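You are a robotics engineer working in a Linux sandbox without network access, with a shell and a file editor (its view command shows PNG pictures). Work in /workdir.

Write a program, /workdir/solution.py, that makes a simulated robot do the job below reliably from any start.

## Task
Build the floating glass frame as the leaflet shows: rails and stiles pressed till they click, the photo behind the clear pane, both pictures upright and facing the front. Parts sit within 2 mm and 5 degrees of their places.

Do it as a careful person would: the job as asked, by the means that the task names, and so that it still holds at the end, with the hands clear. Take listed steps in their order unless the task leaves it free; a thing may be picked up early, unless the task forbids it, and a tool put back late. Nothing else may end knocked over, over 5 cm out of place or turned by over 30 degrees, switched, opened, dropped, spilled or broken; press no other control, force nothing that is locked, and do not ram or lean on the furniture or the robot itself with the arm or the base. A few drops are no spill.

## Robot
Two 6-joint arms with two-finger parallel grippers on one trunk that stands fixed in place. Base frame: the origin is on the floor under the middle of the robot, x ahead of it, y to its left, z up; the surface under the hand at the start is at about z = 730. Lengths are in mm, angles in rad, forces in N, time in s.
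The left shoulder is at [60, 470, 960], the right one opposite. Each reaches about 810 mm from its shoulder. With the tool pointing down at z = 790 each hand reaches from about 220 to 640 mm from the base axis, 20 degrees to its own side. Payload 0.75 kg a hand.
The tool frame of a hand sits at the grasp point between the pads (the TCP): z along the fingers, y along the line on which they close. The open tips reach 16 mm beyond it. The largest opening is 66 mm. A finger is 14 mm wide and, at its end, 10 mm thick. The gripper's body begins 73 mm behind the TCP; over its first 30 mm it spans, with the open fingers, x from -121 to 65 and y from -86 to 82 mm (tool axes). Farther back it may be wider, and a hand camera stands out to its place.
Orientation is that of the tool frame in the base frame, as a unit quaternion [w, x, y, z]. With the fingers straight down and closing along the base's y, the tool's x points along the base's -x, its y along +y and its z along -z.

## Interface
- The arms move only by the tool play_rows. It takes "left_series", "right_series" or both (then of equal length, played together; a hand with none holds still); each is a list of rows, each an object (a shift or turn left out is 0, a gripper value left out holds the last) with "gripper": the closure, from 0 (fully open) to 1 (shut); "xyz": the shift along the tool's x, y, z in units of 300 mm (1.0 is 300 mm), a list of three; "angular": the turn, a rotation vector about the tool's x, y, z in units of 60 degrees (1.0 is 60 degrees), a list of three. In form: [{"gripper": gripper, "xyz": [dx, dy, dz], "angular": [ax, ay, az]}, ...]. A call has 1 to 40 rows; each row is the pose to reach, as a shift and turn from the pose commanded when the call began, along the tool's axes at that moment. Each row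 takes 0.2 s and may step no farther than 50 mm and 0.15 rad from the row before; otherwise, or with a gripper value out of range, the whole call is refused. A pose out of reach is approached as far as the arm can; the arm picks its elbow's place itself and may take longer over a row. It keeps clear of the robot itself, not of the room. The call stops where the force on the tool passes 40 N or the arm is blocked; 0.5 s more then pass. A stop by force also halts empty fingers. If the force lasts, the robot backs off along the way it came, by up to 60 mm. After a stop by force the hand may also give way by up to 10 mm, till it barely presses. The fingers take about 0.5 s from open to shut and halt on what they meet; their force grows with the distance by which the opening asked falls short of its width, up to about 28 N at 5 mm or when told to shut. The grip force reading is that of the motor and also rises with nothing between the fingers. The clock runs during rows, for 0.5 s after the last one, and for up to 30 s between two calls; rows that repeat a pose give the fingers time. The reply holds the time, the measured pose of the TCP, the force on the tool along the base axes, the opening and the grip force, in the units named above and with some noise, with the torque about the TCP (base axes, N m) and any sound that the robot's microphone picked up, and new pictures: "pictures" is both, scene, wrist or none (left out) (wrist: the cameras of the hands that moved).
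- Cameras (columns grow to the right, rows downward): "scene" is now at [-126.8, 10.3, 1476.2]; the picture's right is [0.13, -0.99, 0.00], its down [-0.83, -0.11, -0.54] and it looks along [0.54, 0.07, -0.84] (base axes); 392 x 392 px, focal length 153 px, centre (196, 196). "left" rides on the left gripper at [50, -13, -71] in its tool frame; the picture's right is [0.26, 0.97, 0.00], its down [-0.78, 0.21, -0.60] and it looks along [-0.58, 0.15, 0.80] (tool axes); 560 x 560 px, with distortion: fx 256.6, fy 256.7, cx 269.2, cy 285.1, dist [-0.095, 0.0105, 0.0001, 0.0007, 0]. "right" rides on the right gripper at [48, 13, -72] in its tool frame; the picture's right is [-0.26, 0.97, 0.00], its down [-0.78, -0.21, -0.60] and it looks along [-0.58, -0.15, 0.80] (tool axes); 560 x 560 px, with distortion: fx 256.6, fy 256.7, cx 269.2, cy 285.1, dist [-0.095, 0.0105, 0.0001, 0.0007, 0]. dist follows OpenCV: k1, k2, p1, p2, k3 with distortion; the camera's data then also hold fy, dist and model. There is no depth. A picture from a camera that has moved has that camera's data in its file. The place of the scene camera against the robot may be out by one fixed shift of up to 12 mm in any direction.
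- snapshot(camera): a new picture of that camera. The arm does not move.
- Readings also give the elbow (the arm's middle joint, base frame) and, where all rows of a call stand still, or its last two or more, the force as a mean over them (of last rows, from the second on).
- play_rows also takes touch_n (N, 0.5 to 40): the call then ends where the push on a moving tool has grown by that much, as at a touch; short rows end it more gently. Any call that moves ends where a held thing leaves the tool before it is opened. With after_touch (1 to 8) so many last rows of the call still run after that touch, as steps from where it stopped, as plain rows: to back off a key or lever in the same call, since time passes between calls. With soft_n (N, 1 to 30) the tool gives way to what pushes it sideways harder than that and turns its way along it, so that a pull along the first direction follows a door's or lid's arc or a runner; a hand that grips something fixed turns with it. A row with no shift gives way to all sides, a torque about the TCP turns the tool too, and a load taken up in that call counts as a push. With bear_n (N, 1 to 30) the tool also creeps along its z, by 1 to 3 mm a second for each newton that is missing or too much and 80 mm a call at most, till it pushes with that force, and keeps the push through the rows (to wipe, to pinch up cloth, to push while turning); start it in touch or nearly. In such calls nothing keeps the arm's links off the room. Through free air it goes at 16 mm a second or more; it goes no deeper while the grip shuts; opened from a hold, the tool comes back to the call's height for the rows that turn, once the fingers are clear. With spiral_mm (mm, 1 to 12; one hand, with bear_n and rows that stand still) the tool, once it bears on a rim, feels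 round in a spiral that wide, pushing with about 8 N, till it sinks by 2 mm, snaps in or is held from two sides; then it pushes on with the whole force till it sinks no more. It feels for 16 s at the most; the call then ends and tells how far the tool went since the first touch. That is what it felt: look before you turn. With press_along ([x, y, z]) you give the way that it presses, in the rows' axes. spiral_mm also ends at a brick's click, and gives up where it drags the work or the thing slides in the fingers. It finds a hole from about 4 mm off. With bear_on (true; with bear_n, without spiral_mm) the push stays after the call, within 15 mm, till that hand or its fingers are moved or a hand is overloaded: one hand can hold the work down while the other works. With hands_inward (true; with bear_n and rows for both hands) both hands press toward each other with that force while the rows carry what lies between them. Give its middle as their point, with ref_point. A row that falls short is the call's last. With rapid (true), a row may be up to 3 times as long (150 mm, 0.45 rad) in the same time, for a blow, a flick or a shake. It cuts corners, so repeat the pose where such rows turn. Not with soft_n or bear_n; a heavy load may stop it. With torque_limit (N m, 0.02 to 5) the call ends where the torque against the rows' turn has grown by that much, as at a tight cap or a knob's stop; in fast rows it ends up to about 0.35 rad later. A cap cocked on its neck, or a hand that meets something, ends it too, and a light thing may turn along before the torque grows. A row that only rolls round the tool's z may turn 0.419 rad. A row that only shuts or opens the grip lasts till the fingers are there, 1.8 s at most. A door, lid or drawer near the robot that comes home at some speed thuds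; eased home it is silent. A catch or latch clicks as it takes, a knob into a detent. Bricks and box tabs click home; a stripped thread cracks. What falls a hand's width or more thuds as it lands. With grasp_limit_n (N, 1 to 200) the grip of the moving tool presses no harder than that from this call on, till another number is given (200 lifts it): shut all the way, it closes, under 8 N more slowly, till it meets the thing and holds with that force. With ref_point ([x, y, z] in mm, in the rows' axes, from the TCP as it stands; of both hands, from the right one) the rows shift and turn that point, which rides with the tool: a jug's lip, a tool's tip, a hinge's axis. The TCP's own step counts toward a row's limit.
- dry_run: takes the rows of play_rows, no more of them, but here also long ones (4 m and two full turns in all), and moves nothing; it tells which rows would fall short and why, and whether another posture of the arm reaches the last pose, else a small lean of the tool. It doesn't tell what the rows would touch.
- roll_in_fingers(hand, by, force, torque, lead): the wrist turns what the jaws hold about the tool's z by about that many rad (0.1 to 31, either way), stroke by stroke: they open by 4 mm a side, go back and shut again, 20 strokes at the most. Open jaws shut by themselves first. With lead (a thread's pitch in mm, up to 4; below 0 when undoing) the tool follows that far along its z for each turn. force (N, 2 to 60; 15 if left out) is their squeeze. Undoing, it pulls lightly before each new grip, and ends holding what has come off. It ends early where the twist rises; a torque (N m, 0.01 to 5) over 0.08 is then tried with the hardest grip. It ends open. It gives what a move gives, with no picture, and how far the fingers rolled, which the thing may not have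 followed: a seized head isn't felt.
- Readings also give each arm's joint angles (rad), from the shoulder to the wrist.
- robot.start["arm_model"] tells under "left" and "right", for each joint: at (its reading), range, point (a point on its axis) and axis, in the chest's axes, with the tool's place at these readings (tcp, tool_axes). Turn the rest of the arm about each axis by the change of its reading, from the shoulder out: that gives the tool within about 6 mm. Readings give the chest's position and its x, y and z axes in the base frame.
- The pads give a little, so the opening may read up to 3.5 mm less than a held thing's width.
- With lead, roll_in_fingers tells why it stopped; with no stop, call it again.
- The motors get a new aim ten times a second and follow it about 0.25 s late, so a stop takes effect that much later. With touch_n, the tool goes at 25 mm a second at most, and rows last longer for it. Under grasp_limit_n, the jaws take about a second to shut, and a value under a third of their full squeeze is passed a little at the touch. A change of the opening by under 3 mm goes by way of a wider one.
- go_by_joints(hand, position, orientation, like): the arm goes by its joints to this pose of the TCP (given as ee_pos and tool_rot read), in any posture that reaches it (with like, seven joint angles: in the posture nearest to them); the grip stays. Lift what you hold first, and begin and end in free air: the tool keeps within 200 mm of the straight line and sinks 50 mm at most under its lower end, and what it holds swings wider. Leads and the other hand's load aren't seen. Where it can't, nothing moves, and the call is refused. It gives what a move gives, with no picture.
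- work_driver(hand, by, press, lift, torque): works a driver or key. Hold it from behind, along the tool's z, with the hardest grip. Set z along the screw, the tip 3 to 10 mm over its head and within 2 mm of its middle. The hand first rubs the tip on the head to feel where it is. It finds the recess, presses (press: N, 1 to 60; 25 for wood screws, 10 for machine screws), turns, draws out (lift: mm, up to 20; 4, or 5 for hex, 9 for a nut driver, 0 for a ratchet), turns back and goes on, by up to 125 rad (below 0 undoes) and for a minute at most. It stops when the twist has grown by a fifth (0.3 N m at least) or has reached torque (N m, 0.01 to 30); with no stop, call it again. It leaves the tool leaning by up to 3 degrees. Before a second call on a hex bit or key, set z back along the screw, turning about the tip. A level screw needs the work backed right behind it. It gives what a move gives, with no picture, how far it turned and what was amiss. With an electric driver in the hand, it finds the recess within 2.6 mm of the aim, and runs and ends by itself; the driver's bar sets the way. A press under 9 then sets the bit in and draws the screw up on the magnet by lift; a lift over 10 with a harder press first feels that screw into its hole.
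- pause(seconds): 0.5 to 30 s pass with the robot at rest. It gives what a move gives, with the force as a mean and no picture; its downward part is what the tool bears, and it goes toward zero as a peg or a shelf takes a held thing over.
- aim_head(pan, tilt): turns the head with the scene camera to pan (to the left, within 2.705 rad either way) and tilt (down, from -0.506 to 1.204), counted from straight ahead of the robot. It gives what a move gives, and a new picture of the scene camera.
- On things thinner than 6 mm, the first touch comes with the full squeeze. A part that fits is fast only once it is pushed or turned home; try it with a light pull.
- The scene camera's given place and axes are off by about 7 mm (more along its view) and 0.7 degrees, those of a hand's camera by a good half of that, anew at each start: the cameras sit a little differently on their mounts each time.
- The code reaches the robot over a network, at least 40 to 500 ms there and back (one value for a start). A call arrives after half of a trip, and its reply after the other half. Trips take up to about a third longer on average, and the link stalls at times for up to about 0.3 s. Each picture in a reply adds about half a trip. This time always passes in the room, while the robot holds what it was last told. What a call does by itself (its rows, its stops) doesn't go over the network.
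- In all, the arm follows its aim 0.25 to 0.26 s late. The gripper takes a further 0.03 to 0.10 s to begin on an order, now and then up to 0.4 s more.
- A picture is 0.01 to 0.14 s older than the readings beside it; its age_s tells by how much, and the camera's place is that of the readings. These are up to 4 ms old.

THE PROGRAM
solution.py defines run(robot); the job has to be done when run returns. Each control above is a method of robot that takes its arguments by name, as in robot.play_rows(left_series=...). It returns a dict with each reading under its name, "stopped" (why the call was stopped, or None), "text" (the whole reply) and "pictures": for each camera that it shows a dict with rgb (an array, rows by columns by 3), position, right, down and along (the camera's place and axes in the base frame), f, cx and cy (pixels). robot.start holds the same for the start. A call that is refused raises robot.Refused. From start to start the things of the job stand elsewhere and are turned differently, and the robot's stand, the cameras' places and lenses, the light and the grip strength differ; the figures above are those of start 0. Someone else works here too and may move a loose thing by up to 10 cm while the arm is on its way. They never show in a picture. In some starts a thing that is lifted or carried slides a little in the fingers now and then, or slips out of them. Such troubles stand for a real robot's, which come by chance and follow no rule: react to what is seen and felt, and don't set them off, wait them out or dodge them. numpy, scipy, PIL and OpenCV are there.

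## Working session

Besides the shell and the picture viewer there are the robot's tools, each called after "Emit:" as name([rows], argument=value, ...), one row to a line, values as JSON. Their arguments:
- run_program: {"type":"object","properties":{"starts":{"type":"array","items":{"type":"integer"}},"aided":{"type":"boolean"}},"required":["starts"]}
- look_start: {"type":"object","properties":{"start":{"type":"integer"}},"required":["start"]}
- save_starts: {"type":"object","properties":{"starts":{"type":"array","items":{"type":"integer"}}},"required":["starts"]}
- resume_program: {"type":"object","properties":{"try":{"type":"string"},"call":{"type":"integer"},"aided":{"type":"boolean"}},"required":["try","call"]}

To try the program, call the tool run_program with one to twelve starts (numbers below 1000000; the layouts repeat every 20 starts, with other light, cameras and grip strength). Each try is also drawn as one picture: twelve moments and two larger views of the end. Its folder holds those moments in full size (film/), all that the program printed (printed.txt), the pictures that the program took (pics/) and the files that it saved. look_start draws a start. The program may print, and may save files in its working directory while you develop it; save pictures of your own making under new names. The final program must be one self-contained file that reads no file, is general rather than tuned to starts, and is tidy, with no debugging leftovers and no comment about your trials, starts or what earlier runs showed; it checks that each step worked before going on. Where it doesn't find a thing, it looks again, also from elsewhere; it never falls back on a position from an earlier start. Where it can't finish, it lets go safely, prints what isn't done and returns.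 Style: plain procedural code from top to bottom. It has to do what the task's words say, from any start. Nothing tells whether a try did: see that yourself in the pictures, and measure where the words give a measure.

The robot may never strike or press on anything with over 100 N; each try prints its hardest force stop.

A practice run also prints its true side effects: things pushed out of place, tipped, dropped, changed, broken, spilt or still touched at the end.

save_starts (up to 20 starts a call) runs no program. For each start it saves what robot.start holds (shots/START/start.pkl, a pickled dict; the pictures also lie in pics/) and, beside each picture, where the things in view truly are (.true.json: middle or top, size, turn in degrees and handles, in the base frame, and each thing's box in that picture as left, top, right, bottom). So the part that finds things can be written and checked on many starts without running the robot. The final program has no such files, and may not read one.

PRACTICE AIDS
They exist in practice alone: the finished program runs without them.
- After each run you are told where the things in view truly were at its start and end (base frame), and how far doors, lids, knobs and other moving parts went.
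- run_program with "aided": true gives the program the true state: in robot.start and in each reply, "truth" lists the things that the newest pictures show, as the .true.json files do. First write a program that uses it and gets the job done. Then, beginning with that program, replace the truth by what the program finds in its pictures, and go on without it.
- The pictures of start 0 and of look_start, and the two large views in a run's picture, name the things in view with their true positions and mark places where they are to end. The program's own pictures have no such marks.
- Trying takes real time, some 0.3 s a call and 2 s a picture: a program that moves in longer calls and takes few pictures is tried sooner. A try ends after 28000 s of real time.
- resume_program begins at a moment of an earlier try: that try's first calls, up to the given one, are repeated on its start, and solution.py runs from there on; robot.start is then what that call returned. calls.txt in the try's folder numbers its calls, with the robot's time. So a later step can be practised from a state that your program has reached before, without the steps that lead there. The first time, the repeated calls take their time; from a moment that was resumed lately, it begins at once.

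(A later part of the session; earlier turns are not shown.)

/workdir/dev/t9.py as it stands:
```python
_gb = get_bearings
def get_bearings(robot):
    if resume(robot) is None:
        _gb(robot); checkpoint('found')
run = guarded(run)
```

View /workdir/pics/a.png

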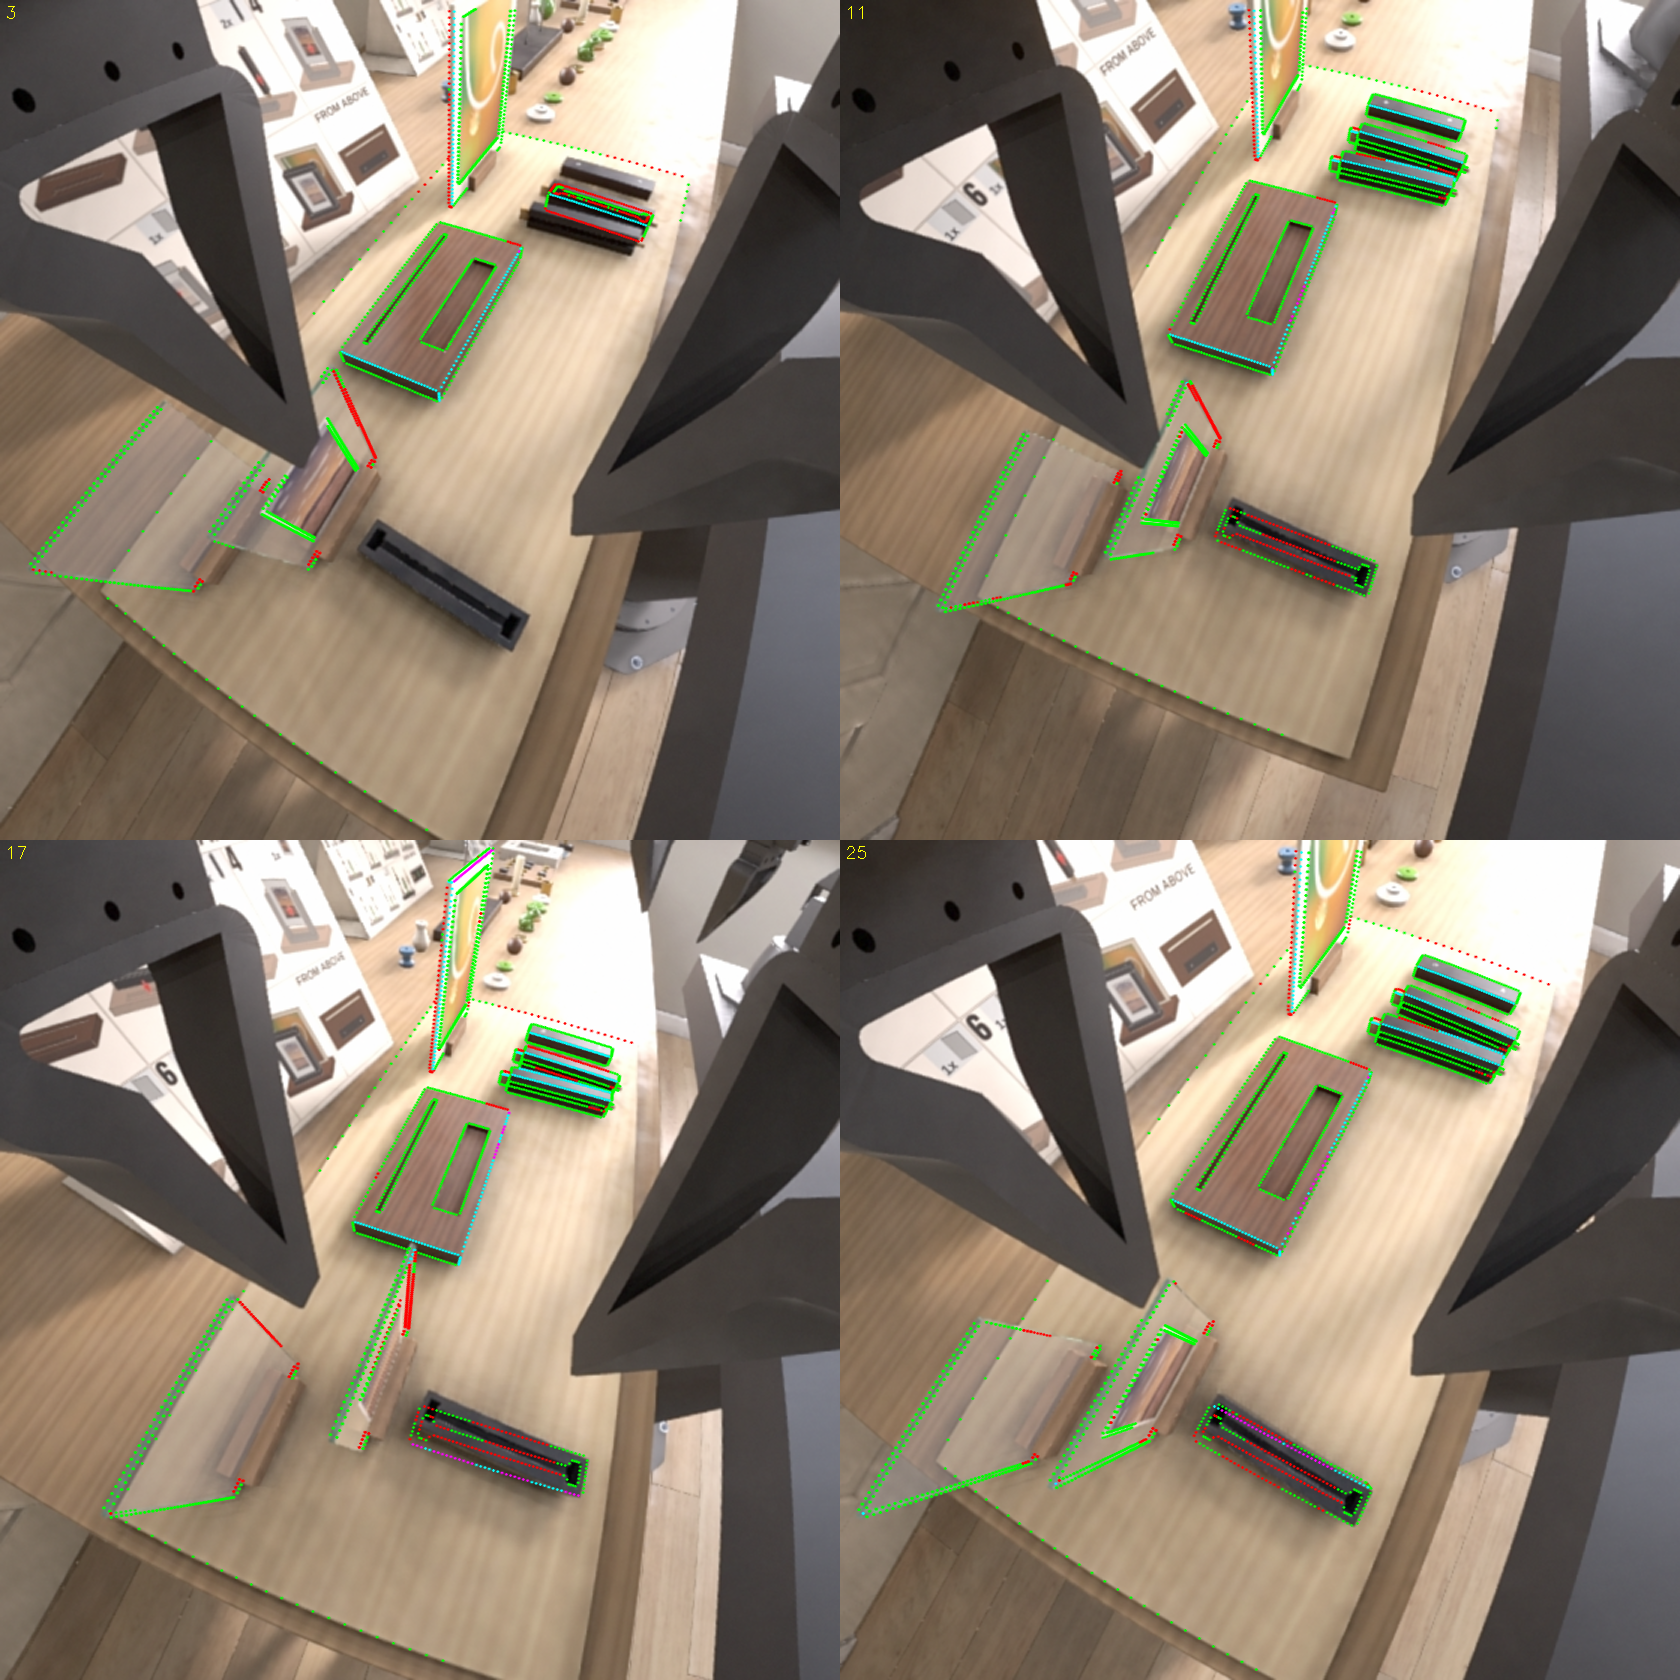

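```bash
cd /workdir && cat /tmp/fake1.txt | tail -60; wc -l src/*.py dev/dbg2.py dev/t9.py
```

```text
layout 4 [575.  50.]
  bottom l 4.5 [45 17] ->  bottom l 0.8 [ 0 17]  first  r 1.0 [ 0 50] ->  first  l 0.3 [ 0 24]  second r 0.4 [ 0 34]  photo  l 2.0 [ 13 141]  clear  l 1.5 [  0 141]  top ra r 0.0 [ 0 10] ->  top ra l 1.0 [ 0 10]  backdr r 2.8 [-45 203] ->  backdr l 2.8 [ 45 203] t 596

layout 6 [525. 100.]
no grip on the bottom rail leads to its place; trying again
no grip on the bottom rail leads to its place; trying again
no grip on the bottom rail leads to its place; trying again
no grip on the bottom rail leads to its place; trying again
no grip on the bottom rail leads to its place; trying again
no grip on the bottom rail leads to its place; trying again
Giving up: the bottom rail could not be fitted. Not fitted: bottom rail, first stile, second stile, photo pane, clear pane, top rail, backdrop.
 t 29

layout 1 [525.   0.]
  bottom l 4.5 [-45  17] ->  bottom l 0.8 [ 0 17]  first  r 1.2 [ 0 24] ->  first  l 0.4 [ 0 34]  second r 0.7 [ 0 34]  photo  l 1.8 [ 13 141]  clear  l 1.5 [  0 141]  top ra r 1.0 [ 0 10]  backdr r 2.8 [-45 203] t 515

layout 14 [475. -50.]
  bottom l 4.1 [45 17] ->  bottom r 0.4 [ 0 17]  first  r 0.4 [ 0 34]  second r 0.3 [ 0 24]  photo  l 1.3 [  0 141]  clear  l 1.5 [  0 141]  top ra r 3.8 [45 10] ->  top ra r 0.4 [ 0 10]  backdr r 0.6 [  0 203] t 525

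layout 8 [475. 150.]
  bottom l 0.0 [ 0 17]  first  l 1.8 [ 0 70]  second r 1.0 [ 0 50] ->  second l 0.3 [ 0 24]  photo  l 0.3 [  0 134]  clear  l 0.8 [  0 141]  top ra r 0.0 [ 0 10] ->  top ra l 0.0 [ 0 10]  backdr r 2.6 [-45 203] ->  backdr l 0.6 [  0 203] t 544

layout 4:575,150 [575. 150.]
  bottom l 4.5 [45 17] ->  bottom l 0.0 [ 0 17]  first  r 3.0 [  0 100] ->  first  l 0.4 [ 0 34]  second r 1.8 [ 0 70] ->  second l 0.4 [ 0 34]  photo  l 1.3 [  0 141]  clear  l 1.3 [  0 141]  top ra r 0.0 [ 0 10] ->  top ra l 0.8 [ 0 10]  backdr r 3.5 [-80 190] ->  backdr l 2.6 [ 45 203] t 599

layout 4:575,-50 [575. -50.]
  bottom l 4.8 [45 17] ->  bottom r 0.8 [ 0 17]  first  r 0.4 [ 0 34]  second r 0.7 [ 0 34]  photo  l 0.6 [  0 134] ->  photo  r 2.0 [-13 141]  clear  l 3.3 [ 39 141]  top ra r 1.0 [ 0 10]  backdr r 2.8 [-45 203] t 547
   78 src/1geo.py
  135 src/2shapes.py
  252 src/3vis.py
  377 src/4arm.py
  318 src/5see.py
  212 src/6act.py
  212 src/7fit.py
   65 src/8main.py
  124 dev/dbg2.py
    5 dev/t9.py
 1778 total
```

```bash
cd /workdir && cat src/1geo.py src/2shapes.py src/3vis.py
```

```text
"""Builds the floating glass frame with two arms.

Every part is found by fitting its shape to the edges in the hand cameras' pictures. The same fits teach the program
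how far each arm truly is from its readings. One hand carries a part while the other hand's camera watches it.
Lengths are in mm; poses are 4 x 4 matrices in a frame that is tied to the plinth and lies near the base frame."""
import functools
import itertools

import cv2
import numpy as np
from scipy.spatial.transform import Rotation

# ---------------------------------------------------------------- poses

X, Y, Z = np.eye(3)
HANDS = ("left", "right")
OTHER = {"left": "right", "right": "left"}
RNG = np.random.default_rng(0)


def pose(p=(0, 0, 0), R=None):
    T = np.eye(4)
    T[:3, 3] = p
    if R is not None:
        T[:3, :3] = R
    return T


def shift(x=0.0, y=0.0, z=0.0):
    return pose((x, y, z))


def from_twist(d):
    return pose(d[:3], cv2.Rodrigues(np.array(d[3:], float))[0])


def twist(T):
    return np.r_[T[:3, 3], Rotation.from_matrix(T[:3, :3]).as_rotvec()]


def turn(axis, degrees):
    return pose(R=cv2.Rodrigues(np.radians(degrees) * axis)[0])


def inv(T):
    return pose(-T[:3, :3].T @ T[:3, 3], T[:3, :3].T)


def apply(T, points):
    return np.asarray(points, float) @ T[:3, :3].T + T[:3, 3]


def unit(v):
    return v / np.maximum(np.linalg.norm(v, axis=-1, keepdims=True), 1e-9)


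def apart(A, B):
    """Distance (mm) and angle (degrees) between two poses."""
    cosine = (np.sum(A[:3, :3] * B[:3, :3]) - 1) / 2
    return np.linalg.norm(A[:3, 3] - B[:3, 3]), np.degrees(np.arccos(np.clip(cosine, -1, 1)))


def aim(azimuth, tilt, roll=0.0):
    """Tool orientation: straight down, leaned by tilt toward azimuth, rolled about its own axis."""
    return turn(Z, azimuth) @ turn(Y, 180 - tilt) @ turn(Z, roll)


def levelled(T, like):
    """The second pose, slid and turned on the table to where the first one is."""
    D = T @ inv(like)
    return pose([*T[:2, 3], like[2, 3]]) @ turn(Z, np.degrees(np.arctan2(D[1, 0], D[0, 0]))) @ pose(R=like[:3, :3])


def spread(mm, degrees, T=np.eye(4)):
    """Covariance of the pose T, in its own axes, from deviations along and about the world's axes."""
    axes = np.kron(np.eye(2), T[:3, :3])
    return axes.T @ np.diag(np.r_[np.ones(3) * mm, np.radians(np.ones(3) * degrees)] ** 2 + 1e-10) @ axes


# ---------------------------------------------------------------- shapes

UNKNOWN, BOARD, WALNUT, BLACK, PALE, WHITE, GLASS, STAND, HOLLOW, PRINT, HAND = range(11)
COLOURS = np.log([[135, 118, 100], [205, 175, 125], [125, 75, 55], [42, 42, 46], [215, 170, 105], [215, 212, 205],
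                  [110, 165, 145], [150, 105, 70], [18, 14, 12], [130, 95, 60], [35, 35, 35]])
FAINT = np.zeros((len(COLOURS),) * 2, bool)    # pairs of materials whose common edge often does not show
FAINT[[BLACK, PALE, PALE, WHITE, GLASS], [HOLLOW, BOARD, UNKNOWN, UNKNOWN, UNKNOWN]] = True
CORNER_PAIRS = [(a, b) for a in range(8) for b in range(a) if bin(a ^ b).count("1") == 1]
FACES = np.array([(0, 1, 3), (4, 7, 5), (0, 5, 1), (2, 3, 7), (0, 2, 6), (1, 7, 3)])


def box(x0, x1, y0, y1, z0, z1):
    return np.array(list(itertools.product((x0, x1), (y0, y1), (z0, z1))), float)


def wedge(z0, rect0, z1, rect1):
    """Corners of a solid that runs from one rectangle (x0, x1, y0, y1) to another."""
    corners = box(*rect0, z0, z1)
    corners[1::2] = box(*rect1, z0, z1)[1::2]
    return corners


def cut(blocks, hole):
    """The boxes that remain when a box is taken out of some boxes."""
    rest = []
    for block in blocks:
        lo, hi = block[0].copy(), block[7].copy()
        if (hole[0] >= hi).any() or (hole[7] <= lo).any():
            rest.append(block)
            continue
        for k in range(3):
            for end, limit, other in ((lo, hole[0, k], hi), (hi, hole[7, k], lo)):
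                if lo[k] < limit < hi[k]:
                    far = other.copy()
                    far[k] = limit
                    rest.append(box(*np.sort([end, far], axis=0).T.ravel()))
                    end[k] = limit
    return rest


def planes_of(solids):
    """The six outward planes (normal, offset) of each solid."""
    solids = np.array(solids)
    a, b, c = (solids[:, FACES[:, k]] for k in range(3))
    normals = unit(np.cross(b - a, c - a))
    normals *= np.sign(np.sum(normals * (a - solids.mean(1, keepdims=True)), axis=2, keepdims=True))
    return np.concatenate([normals, np.sum(normals * a, axis=2, keepdims=True)], axis=2)


def shape(solids, holes=(), pins=(), pitch=3.0, bulk=None):
    """A rigid thing: solids as (corners, material), box holes in the first solid, round pins along z.

    bulk lists the solids to keep clear of, where they differ from what is seen."""
    main = [solids[0][0]]
    for hole in holes:
        main = cut(main, hole)
    rods = [(box(x - .8 * r, x + .8 * r, y - .8 * r, y + .8 * r, z0, z1), PALE) for x, y, z0, z1, r in pins]
    blocks = [(corners, solids[0][1]) for corners in main] + list(solids[1:]) + rods
    outlined = [corners for corners, material in solids if material not in (HAND, STAND)] + list(holes)
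    lines = [(c[a], c[b], 0.0) for c in outlined for a, b in CORNER_PAIRS]
    lines += [(np.array([x, y, z0]), np.array([x, y, z1]), side * r) for x, y, z0, z1, r in pins for side in (-1, 1)]
    samples = [np.zeros((0, 8))]
    for k, (a, b, radius) in enumerate(lines):
        length = np.linalg.norm(b - a)
        if length > 4:
            n = int(np.clip(length / pitch, 4, 40))
            samples.append(np.c_[np.linspace(a, b, n + 2)[1:-1], np.tile([*(b - a) / length, radius, k], (n, 1))])
    samples = np.vstack(samples)
    return {"planes": planes_of([c for c, _ in blocks]), "materials": np.array([m for _, m in blocks]),
            "hollow": solids[0][0][[0, 7]] if holes else None, "bulk": bulk or [c for c, _ in list(solids) + rods],
            "points": samples[:, :3], "tangents": samples[:, 3:6], "radii": samples[:, 6],
            "lines": samples[:, 7].astype(int),
            "crosswise": np.abs(samples[:, 3 + np.ptp(solids[0][0] if bulk is None else bulk[0], axis=0).argmax()]) < .5}


def hand_solids(opening, grow=0.0):
    """The gripper in its tool frame: fingers, slider, wrist, camera and the housing opposite the camera."""
    sections = [(16 + grow, (-1, 9, 0, 1.5)), (-35, (-21, 19, 4, 25)), (-47, (-27, 27, 6, 28)), (-75, (-28, 27, 8, 29))]
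    sections = [(z, np.add(rect, [-grow, grow, -grow, grow])) for z, rect in sections]
    fingers = [(wedge(*b, *a) + [0, opening / 2, 0]) * [1, side, 1]
               for side in (-1, 1) for a, b in zip(sections, sections[1:])]
    return fingers + [box(-32, 28, -90, 90, -109, -69), box(-50, 45, -45, 45, -235, -105),
                      box(24, 70, -40, 40, -125, -60), box(-126, -45, -32, 32, -150, -77)]


def finger_shape(side):
    return shape([(wedge(-28, (-16.4, 17.5, 3.85, 20.6), 16, (-1.2, 8.8, -.15, 1.25)) * [1, side, 1], BLACK),
                  (wedge(-60, (-34, 31, 4, 32), -24, (-23, 20, 2, 25)) * [1, side, 1], HAND)], pitch=1.5)


# ---------------------------------------------------------------- the kit

BOARD_TOP, PLINTH_HEIGHT, POCKET_DEPTH, SLOT_DEPTH = 739, 20, 7, 8
RAIL_HEIGHT, STILE_LENGTH, GROOVE_DEPTH, TENON_LENGTH, DOWEL_LENGTH, PANE_HEIGHT = 24, 137, 5, 12, 10, 146
STANDS = {"photo pane": (19.7, 240), "clear pane": (94.7, 300), "backdrop": (115, -255)}    # on the parts board
RIMS = [(box(-1.5, 1.5, -52.5, 52.5, PANE_HEIGHT - .1, PANE_HEIGHT), GLASS),
        (box(-1.5, 1.5, -52.5, 52.5, 0, .1), GLASS),
        (box(-1.5, 1.5, -52.5, -52.4, 0, PANE_HEIGHT), GLASS), (box(-1.5, 1.5, 52.4, 52.5, 0, PANE_HEIGHT), GLASS)]
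PANE = [box(-1.5, 1.5, -52.5, 52.5, 0, PANE_HEIGHT)]
STILE = shape([(box(-14, 14, -9, 9, 0, STILE_LENGTH), BLACK), (box(-7.8, 7.8, -3.8, 3.8, -TENON_LENGTH, 0), PALE)],
              [box(-3.5, 3.5, 4, 9, 0, STILE_LENGTH), box(-3.5, 3.5, -9, -4, 0, STILE_LENGTH)],
              [(0, 0, STILE_LENGTH, STILE_LENGTH + DOWEL_LENGTH - 2, 3)])
SHAPES = {
    "board": shape([(box(-175, 175, -400, 400, -9, 0), BOARD)] +
                   [(box(x - 14, x + 14, y - 38, y + 38, 0, 22), STAND) for x, y in STANDS.values()], pitch=12),
    "plinth": shape([(box(-55, 55, -110, 110, -PLINTH_HEIGHT, 0), WALNUT)],
                    [box(-40.5, -11.5, -66.5, 66.5, -POCKET_DEPTH, 0), box(33.2, 39.2, -91, 91, -SLOT_DEPTH, 0)]),
    "bottom rail": shape([(box(-14, 14, -66, 66, 0, RAIL_HEIGHT), BLACK)],
                         [box(-3.5, 3.5, -52.8, 52.8, RAIL_HEIGHT - GROOVE_DEPTH, RAIL_HEIGHT),
                          box(-8.4, 8.4, 52.8, 61.4, 11, RAIL_HEIGHT), box(-8.4, 8.4, -61.4, -52.8, 11, RAIL_HEIGHT)]),
    "first stile": STILE,
    "second stile": STILE,
    "photo pane": shape(RIMS + [(box(-1.7, -1.3, -32, 32, 25, 121), WHITE),
                                (box(-1.75, -1.7, -29.5, 29.5, 27.5, 118.5), PRINT)], bulk=PANE),
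    "clear pane": shape(RIMS, bulk=PANE),
    "top rail": shape([(box(-14, 14, -66, 66, 0, 16), BLACK)]),
    "backdrop": shape([(box(-2.5, 2.5, -90, 90, 0, 215), WHITE), (box(-2.55, -2.5, -73, 73, 22, 201), PRINT)], pitch=5),
}
POCKET = shift(-26, 0, -POCKET_DEPTH)
PLACES = {    # on the plinth
    "bottom rail": POCKET,
    "first stile": POCKET @ shift(0, 57, RAIL_HEIGHT),
    "second stile": POCKET @ shift(0, -57, RAIL_HEIGHT),
    "photo pane": POCKET @ shift(1.75, 0, RAIL_HEIGHT - GROOVE_DEPTH),
    "clear pane": POCKET @ shift(-1.75, 0, RAIL_HEIGHT - GROOVE_DEPTH),
    "top rail": POCKET @ shift(0, 0, RAIL_HEIGHT + STILE_LENGTH),
    "backdrop": shift(36.2, 0, -SLOT_DEPTH),
}
STILES, RAILS = ("first stile", "second stile"), ("bottom rail", "top rail")
PANES = ("photo pane", "clear pane")
LYING = [(SHAPES[name], np.eye(4)) for name in RAILS]    # how black parts lie, lengthwise along y about their middle
LYING += [(STILE, shift(z=z) @ turn(Z, 90) @ turn(Y, -90) @ turn(Z, roll) @ shift(z=-STILE_LENGTH / 2))
          for z, roll in ((14, 0), (9, 90))]


# ---------------------------------------------------------------- fitting shapes to the edges in pictures


def node(T, cov=None, parent=None, form=None):
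    """A pose on a parent node, with its covariance and the shape that it carries."""
    return {"T": T, "cov": cov, "parent": parent, "shape": form}


def chain(n):
    return [] if n is None else chain(n["parent"]) + [n]


def where(n):
    return n["T"] if n["parent"] is None else where(n["parent"]) @ n["T"]


def camera_pose(picture):
    axes = np.c_[picture["right"], picture["down"], picture["along"]]
    return pose(picture["position"], Rotation.from_matrix(axes).as_matrix())


def make_view(picture, camera_node):
    return {"image": cv2.GaussianBlur(picture["rgb"].astype(np.float32), (0, 0), .5) + 12, "node": camera_node,
            "f": np.array([picture["f"], picture.get("fy", picture["f"])]),
            "centre": np.array([picture["cx"], picture["cy"]]) - .5, "dist": np.array(picture.get("dist", np.zeros(5)))}


def project(view, points):
    """Pixels of points given in the camera's frame; far off the picture for what it cannot see."""
    xy = points[:, :2] / np.maximum(points[:, 2:], 1e-3)
    r2 = np.sum(xy * xy, axis=1, keepdims=True)
    k1, k2, p1, p2 = view["dist"][:4]
    bent = xy * (1 + k1 * r2 + k2 * r2 * r2) + 2 * xy * (xy @ [p2, p1])[:, None] + r2 * [p2, p1]
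    return np.where(r2 < 4.5, bent * view["f"] + view["centre"], -1e4)


def in_picture(view, pixels):
    return (pixels > 5).all(1) & (pixels < view["image"].shape[0] - 6).all(1)


def cast(things, origin, rays):
    """What rays from a point meet first: distance, material, surface normal and index of the thing."""
    count = len(rays)
    depth, material = np.full(count, np.inf), np.full(count, UNKNOWN)
    normal, owner = np.zeros((count, 3)), np.full(count, -1)
    for index, thing in enumerate(things):
        T, form = where(thing), thing["shape"]
        start, ways = apply(inv(T), origin), rays @ T[:3, :3]
        planes = form["planes"].transpose(1, 0, 2)
        slope = planes[..., :3] @ ways.T
        slope[slope == 0] = 1e-9
        reach = (planes[..., 3] - planes[..., :3] @ start)[..., None] / slope
        entries = np.where(slope < 0, reach, -np.inf)
        enter, leave = entries.max(0), np.where(slope > 0, reach, np.inf).min(0)
        enter[(enter > leave) | (enter < 1)] = np.inf
        distance = enter.min(0)
        nearer = np.flatnonzero(distance < depth)
        block = enter[:, nearer].argmin(0)
        depth[nearer], owner[nearer] = distance[nearer], index
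        material[nearer] = form["materials"][block]
        normal[nearer] = planes[entries[:, block, nearer].argmax(0), block, :3] @ T[:3, :3].T
        if form["hollow"] is not None:
            spot = start + ways[nearer] * distance[nearer, None]
            inside = ((spot > form["hollow"][0] + .02) & (spot < form["hollow"][1] - .02)).all(1)
            material[nearer[inside]] = HOLLOW
    return depth, material, normal, owner


def in_sight(view, things, points):
    """Which of the points lie in the picture with none of the things before them."""
    camera = where(view["node"])
    rays = points - camera[:3, 3]
    depth = cast(things, camera[:3, 3], unit(rays))[0]
    return in_picture(view, project(view, apply(inv(camera), points))) & (depth > np.linalg.norm(rays, axis=1) - 2)


def visible_edges(view, things):
    """Points on the things' edges that the view should show, with the step in colour to expect at each."""
    camera = where(view["node"])
    parts = []
    for index, thing in enumerate(things):
        T, form = where(thing), thing["shape"]
        points, tangents = apply(T, form["points"]), form["tangents"] @ T[:3, :3].T
        sideways = unit(np.cross(points - camera[:3, 3], tangents))
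        probe = np.full(len(points), .8 if form["materials"][0] == GLASS else .05)
        parts.append((points + form["radii"][:, None] * sideways, tangents, sideways, np.abs(form["radii"]), probe,
                      np.full(len(points), index), form["lines"] + 1000 * index, form["crosswise"]))
    parts = [np.concatenate(p) for p in zip(*parts)]
    shown = in_picture(view, project(view, apply(inv(camera), parts[0])))
    points, tangents, sideways, radius, probe, owner, line, crosswise = (p[shown] for p in parts)
    pixels = project(view, apply(inv(camera), points))
    along = project(view, apply(inv(camera), points + .1 * tangents)) - pixels
    rays = points - camera[:3, 3]
    distance = np.linalg.norm(rays, axis=1)
    aside = sideways * (probe * distance / view["f"][0] + .25 * radius)[:, None]
    (da, ma, na, oa), (db, mb, nb, ob) = (cast(things, camera[:3, 3], unit(rays + s * aside)) for s in (1, -1))
    slack = 1 + 3 * radius + 2 * probe
    keep = (np.minimum(da, db) > distance - slack) & (ma != HAND) & (mb != HAND)
    keep &= np.linalg.norm(along, axis=1) * distance / view["f"][0] > .02
    keep &= ((oa == owner) & (da < distance + 2 * slack)) | ((ob == owner) & (db < distance + 2 * slack))
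    keep &= ((ma != mb) | (np.sum(na * nb, axis=1) < .8)) & ((ma != HOLLOW) | (mb != HOLLOW))
    step = COLOURS[ma] - COLOURS[mb]
    step -= .7 * step.mean(1, keepdims=True)
    green = (ma == GLASS).astype(float) - (mb == GLASS)
    step = np.where(green[:, None] != 0, green[:, None] * [-1.6, 1.1, .5], unit(step))
    signed = ma != mb
    step[~signed] = 3 ** -.5
    edges = {"points": points, "pixels": pixels, "across": unit(along[:, ::-1] * [-1, 1]), "owner": owner,
             "line": line, "crosswise": crosswise, "step": step, "signed": signed,
             "plain": signed & ~FAINT[ma, mb] & ~FAINT[mb, ma]}
    return {key: value[keep] for key, value in edges.items()}


def edge_candidates(view, edges, reach):
    """For each edge point the best colour steps across it within reach: their offsets (px) and strengths."""
    offsets = np.arange(-reach - 2, reach + 2.1, .5)
    across = edges["across"]
    profile = 0
    for slide in (-1.5, 0, 1.5):
        at = edges["pixels"] + slide * across[:, ::-1] * [-1, 1]
        grid = (at[:, None] + offsets[None, :, None] * across[:, None]).astype(np.float32)
        profile = profile + cv2.remap(view["image"], grid, None, cv2.INTER_CUBIC, borderMode=cv2.BORDER_REPLICATE) / 3
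    rise = profile[:, 4:] - profile[:, :-4]
    level = (profile[:, 4:] + profile[:, :-4]) / 2
    contrast = np.einsum("nsc,nc->ns", rise / level, edges["step"])
    slope = np.einsum("nsc,nc->ns", rise, edges["step"] / level.mean(1))
    flip = np.where(edges["signed"][:, None], 1, np.sign(contrast))
    contrast, slope = contrast * flip, slope * flip
    left, mid, right = slope[:, :-2], slope[:, 1:-1], slope[:, 2:]
    peak = np.where((mid > left) & (mid >= right), np.maximum(contrast[:, 1:-1], 0), 0)
    best = np.argsort(-peak, axis=1)[:, :2 + int(reach // 3)]
    left, mid, right, peak = (np.take_along_axis(a, best, 1) for a in (left, mid, right, peak))
    place = offsets[3:-3][best] + .25 * (left - right) / np.minimum(left - 2 * mid + right, -1e-9)
    return np.where(peak > 0, place, 0), peak ** 2 / (peak ** 2 + .12 ** 2) * np.where(edges["signed"], 1, .6)[:, None]


def edge_jacobian(view, edges, things, free):
    """How far each edge point moves across its edge (px) when the free nodes move."""
    camera = where(view["node"])
    local = apply(inv(camera), edges["points"])
    gradient = np.stack([np.sum((project(view, local + .01 * axis) - edges["pixels"]) * edges["across"], axis=1) / .01
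                         for axis in (X, Y, Z)], axis=1) @ camera[:3, :3].T
    J = np.zeros((len(local), 6 * len(free)))
    for k, n in enumerate(free):
        carries = np.array([any(n is c for c in chain(t)) for t in things], float)[edges["owner"]]
        carries -= any(n is c for c in chain(view["node"]))
        T = where(n)
        g = gradient @ T[:3, :3] * carries[:, None]
        J[:, 6 * k:6 * k + 6] = np.c_[g, np.cross(apply(inv(T), edges["points"]), g)]
    return J


def edge_trust(lines):
    """The weight of each edge point: points on one line share much of their error."""
    _, line, members = np.unique(lines, return_inverse=True, return_counts=True)
    return 1 / (.3 ** 2 + members[line] * .2 ** 2)


def agreement(residuals, place, strength, width):
    """Per point and candidate: how well it bears out the given offsets of the edge points."""
    return strength * np.exp(-.5 * ((residuals[..., None] - place) / width) ** 2)


def coarse_search(J, place, strength, mean, cov):
    """The change of the poses that most edge points agree on, by sampling ever closer to the best samples."""
    pick = RNG.permutation(len(J))[:300]
    J, place, strength = J[pick], place[pick], strength[pick]
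    root = np.linalg.cholesky(cov)
    _, effect, ways = np.linalg.svd(J @ root, full_matrices=False)
    ways = root @ ways[:int(np.clip(np.sum(effect > 8), 1, 14))].T
    grid = np.arange(-70, 70.1, .5)
    centre, scatter = np.zeros(ways.shape[1]), np.eye(ways.shape[1])
    for width in (4, 3, 2.5, 2, 1.6, 1.3, 1.1, 1):
        table = np.log1p(4 * agreement(grid[:, None], place, strength, width).max(2)).T.astype(np.float32)
        trials = centre + RNG.standard_normal((1500, len(centre))) @ np.linalg.cholesky(scatter).T
        trials[0], trials[1] = centre, 0
        cells = np.clip(np.rint((trials @ (J @ ways).T + J @ mean + 70) * 2), 0, len(grid) - 1).astype(int)
        cost = 1.5 * np.sum(trials ** 2, axis=1) - table[np.arange(len(J)), cells].sum(1) * 260 / max(len(J), 100)
        best = trials[np.argsort(cost)[:40]]
        centre = best[:10].mean(0)
        scatter = .8 * np.cov(best.T) + .1 * scatter
    return mean + ways @ best[0]


def joint_covariance(nodes):
    cov = np.zeros((6 * len(nodes),) * 2)
    for k, n in enumerate(nodes):
        cov[6 * k:6 * k + 6, 6 * k:6 * k + 6] = n["cov"]
    return cov


def fit(views, things, free):
    """Move the free nodes so that the things' edges lie on the pictures' edges; update their covariances.

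    Returns for each thing how many of its edge points were found, how many should show and how many might, and the
    first two counts again for the edges that run across its length."""
    start, prior = [n["T"] for n in free], joint_covariance(free)
    precision, reach = np.linalg.inv(prior), None
    while reach != 3:
        found = [(v, e) for v in views for e in [visible_edges(v, things)] if len(e["owner"])]
        if not found:
            return np.zeros((len(things), 5))
        J = np.vstack([edge_jacobian(v, e, things, free) for v, e in found])
        if reach is None:
            reach = int(np.clip(2.5 * np.sqrt(np.percentile(np.sum(J @ prior * J, axis=1), 90)), 5, 60))
        else:
            reach = 14 if reach > 20 else 5 if reach > 5 else 3
        place, strength = (np.vstack(a) for a in zip(*[edge_candidates(v, e, reach) for v, e in found]))
        trust = np.concatenate([edge_trust(e["line"]) for _, e in found])
        back = np.concatenate([twist(inv(n["T"]) @ T) for n, T in zip(free, start)])
        change = coarse_search(J, place, strength, back, prior) if reach > 5 else np.zeros(len(back))
        for width in (2.5, 2, 1.5, 1.2, 1, 1, .8, .8) if reach > 3 else (.8, .7, .6, .6, .6):
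            votes = agreement(J @ change, place, strength, width)
            total = votes.sum(1) + 1e-9
            weight = total / (total + .25) * trust
            information = precision + J.T @ (J * weight[:, None])
            change = np.linalg.solve(information, precision @ back + J.T @ (weight * (votes * place).sum(1) / total))
        for k, n in enumerate(free):
            n["T"] = n["T"] @ from_twist(change[6 * k:6 * k + 6])
    cov = np.linalg.inv(information)
    for k, n in enumerate(free):
        n["cov"] = cov[6 * k:6 * k + 6, 6 * k:6 * k + 6]
    owner, signed, plain, crosswise = (np.concatenate([e[key] for _, e in found])
                                       for key in ("owner", "signed", "plain", "crosswise"))
    hit = signed & (agreement(J @ change, place, strength, .8).max(1) > .2)
    kinds = (hit, hit | plain, signed, hit & crosswise, (hit | plain) & crosswise)
    return np.stack([np.bincount(owner[kind], minlength=len(things)) for kind in kinds], axis=1)


def save(nodes):
    return [(n, n["T"], n["cov"]) for n in nodes]


def restore(saved, doubt=1):
    for n, T, cov in saved:
        n["T"], n["cov"] = T, cov * doubt ** 2


def best_fit(views, things, free, good, doubts=(1, 2, 4)):
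    """Fit again, trusting the present poses ever less, until the counts are good; keep the best fit."""
    before, tries = save(free), []
    for doubt in doubts:
        restore(before, doubt)
        counts = fit(views, things, free)
        tries.append((good(counts), counts[:, 0].sum() * doubt ** -.03, counts, save(free)))
        if tries[-1][0]:
            break
    _, _, counts, after = max(tries, key=lambda t: t[:2])
    restore(after)
    return counts
```

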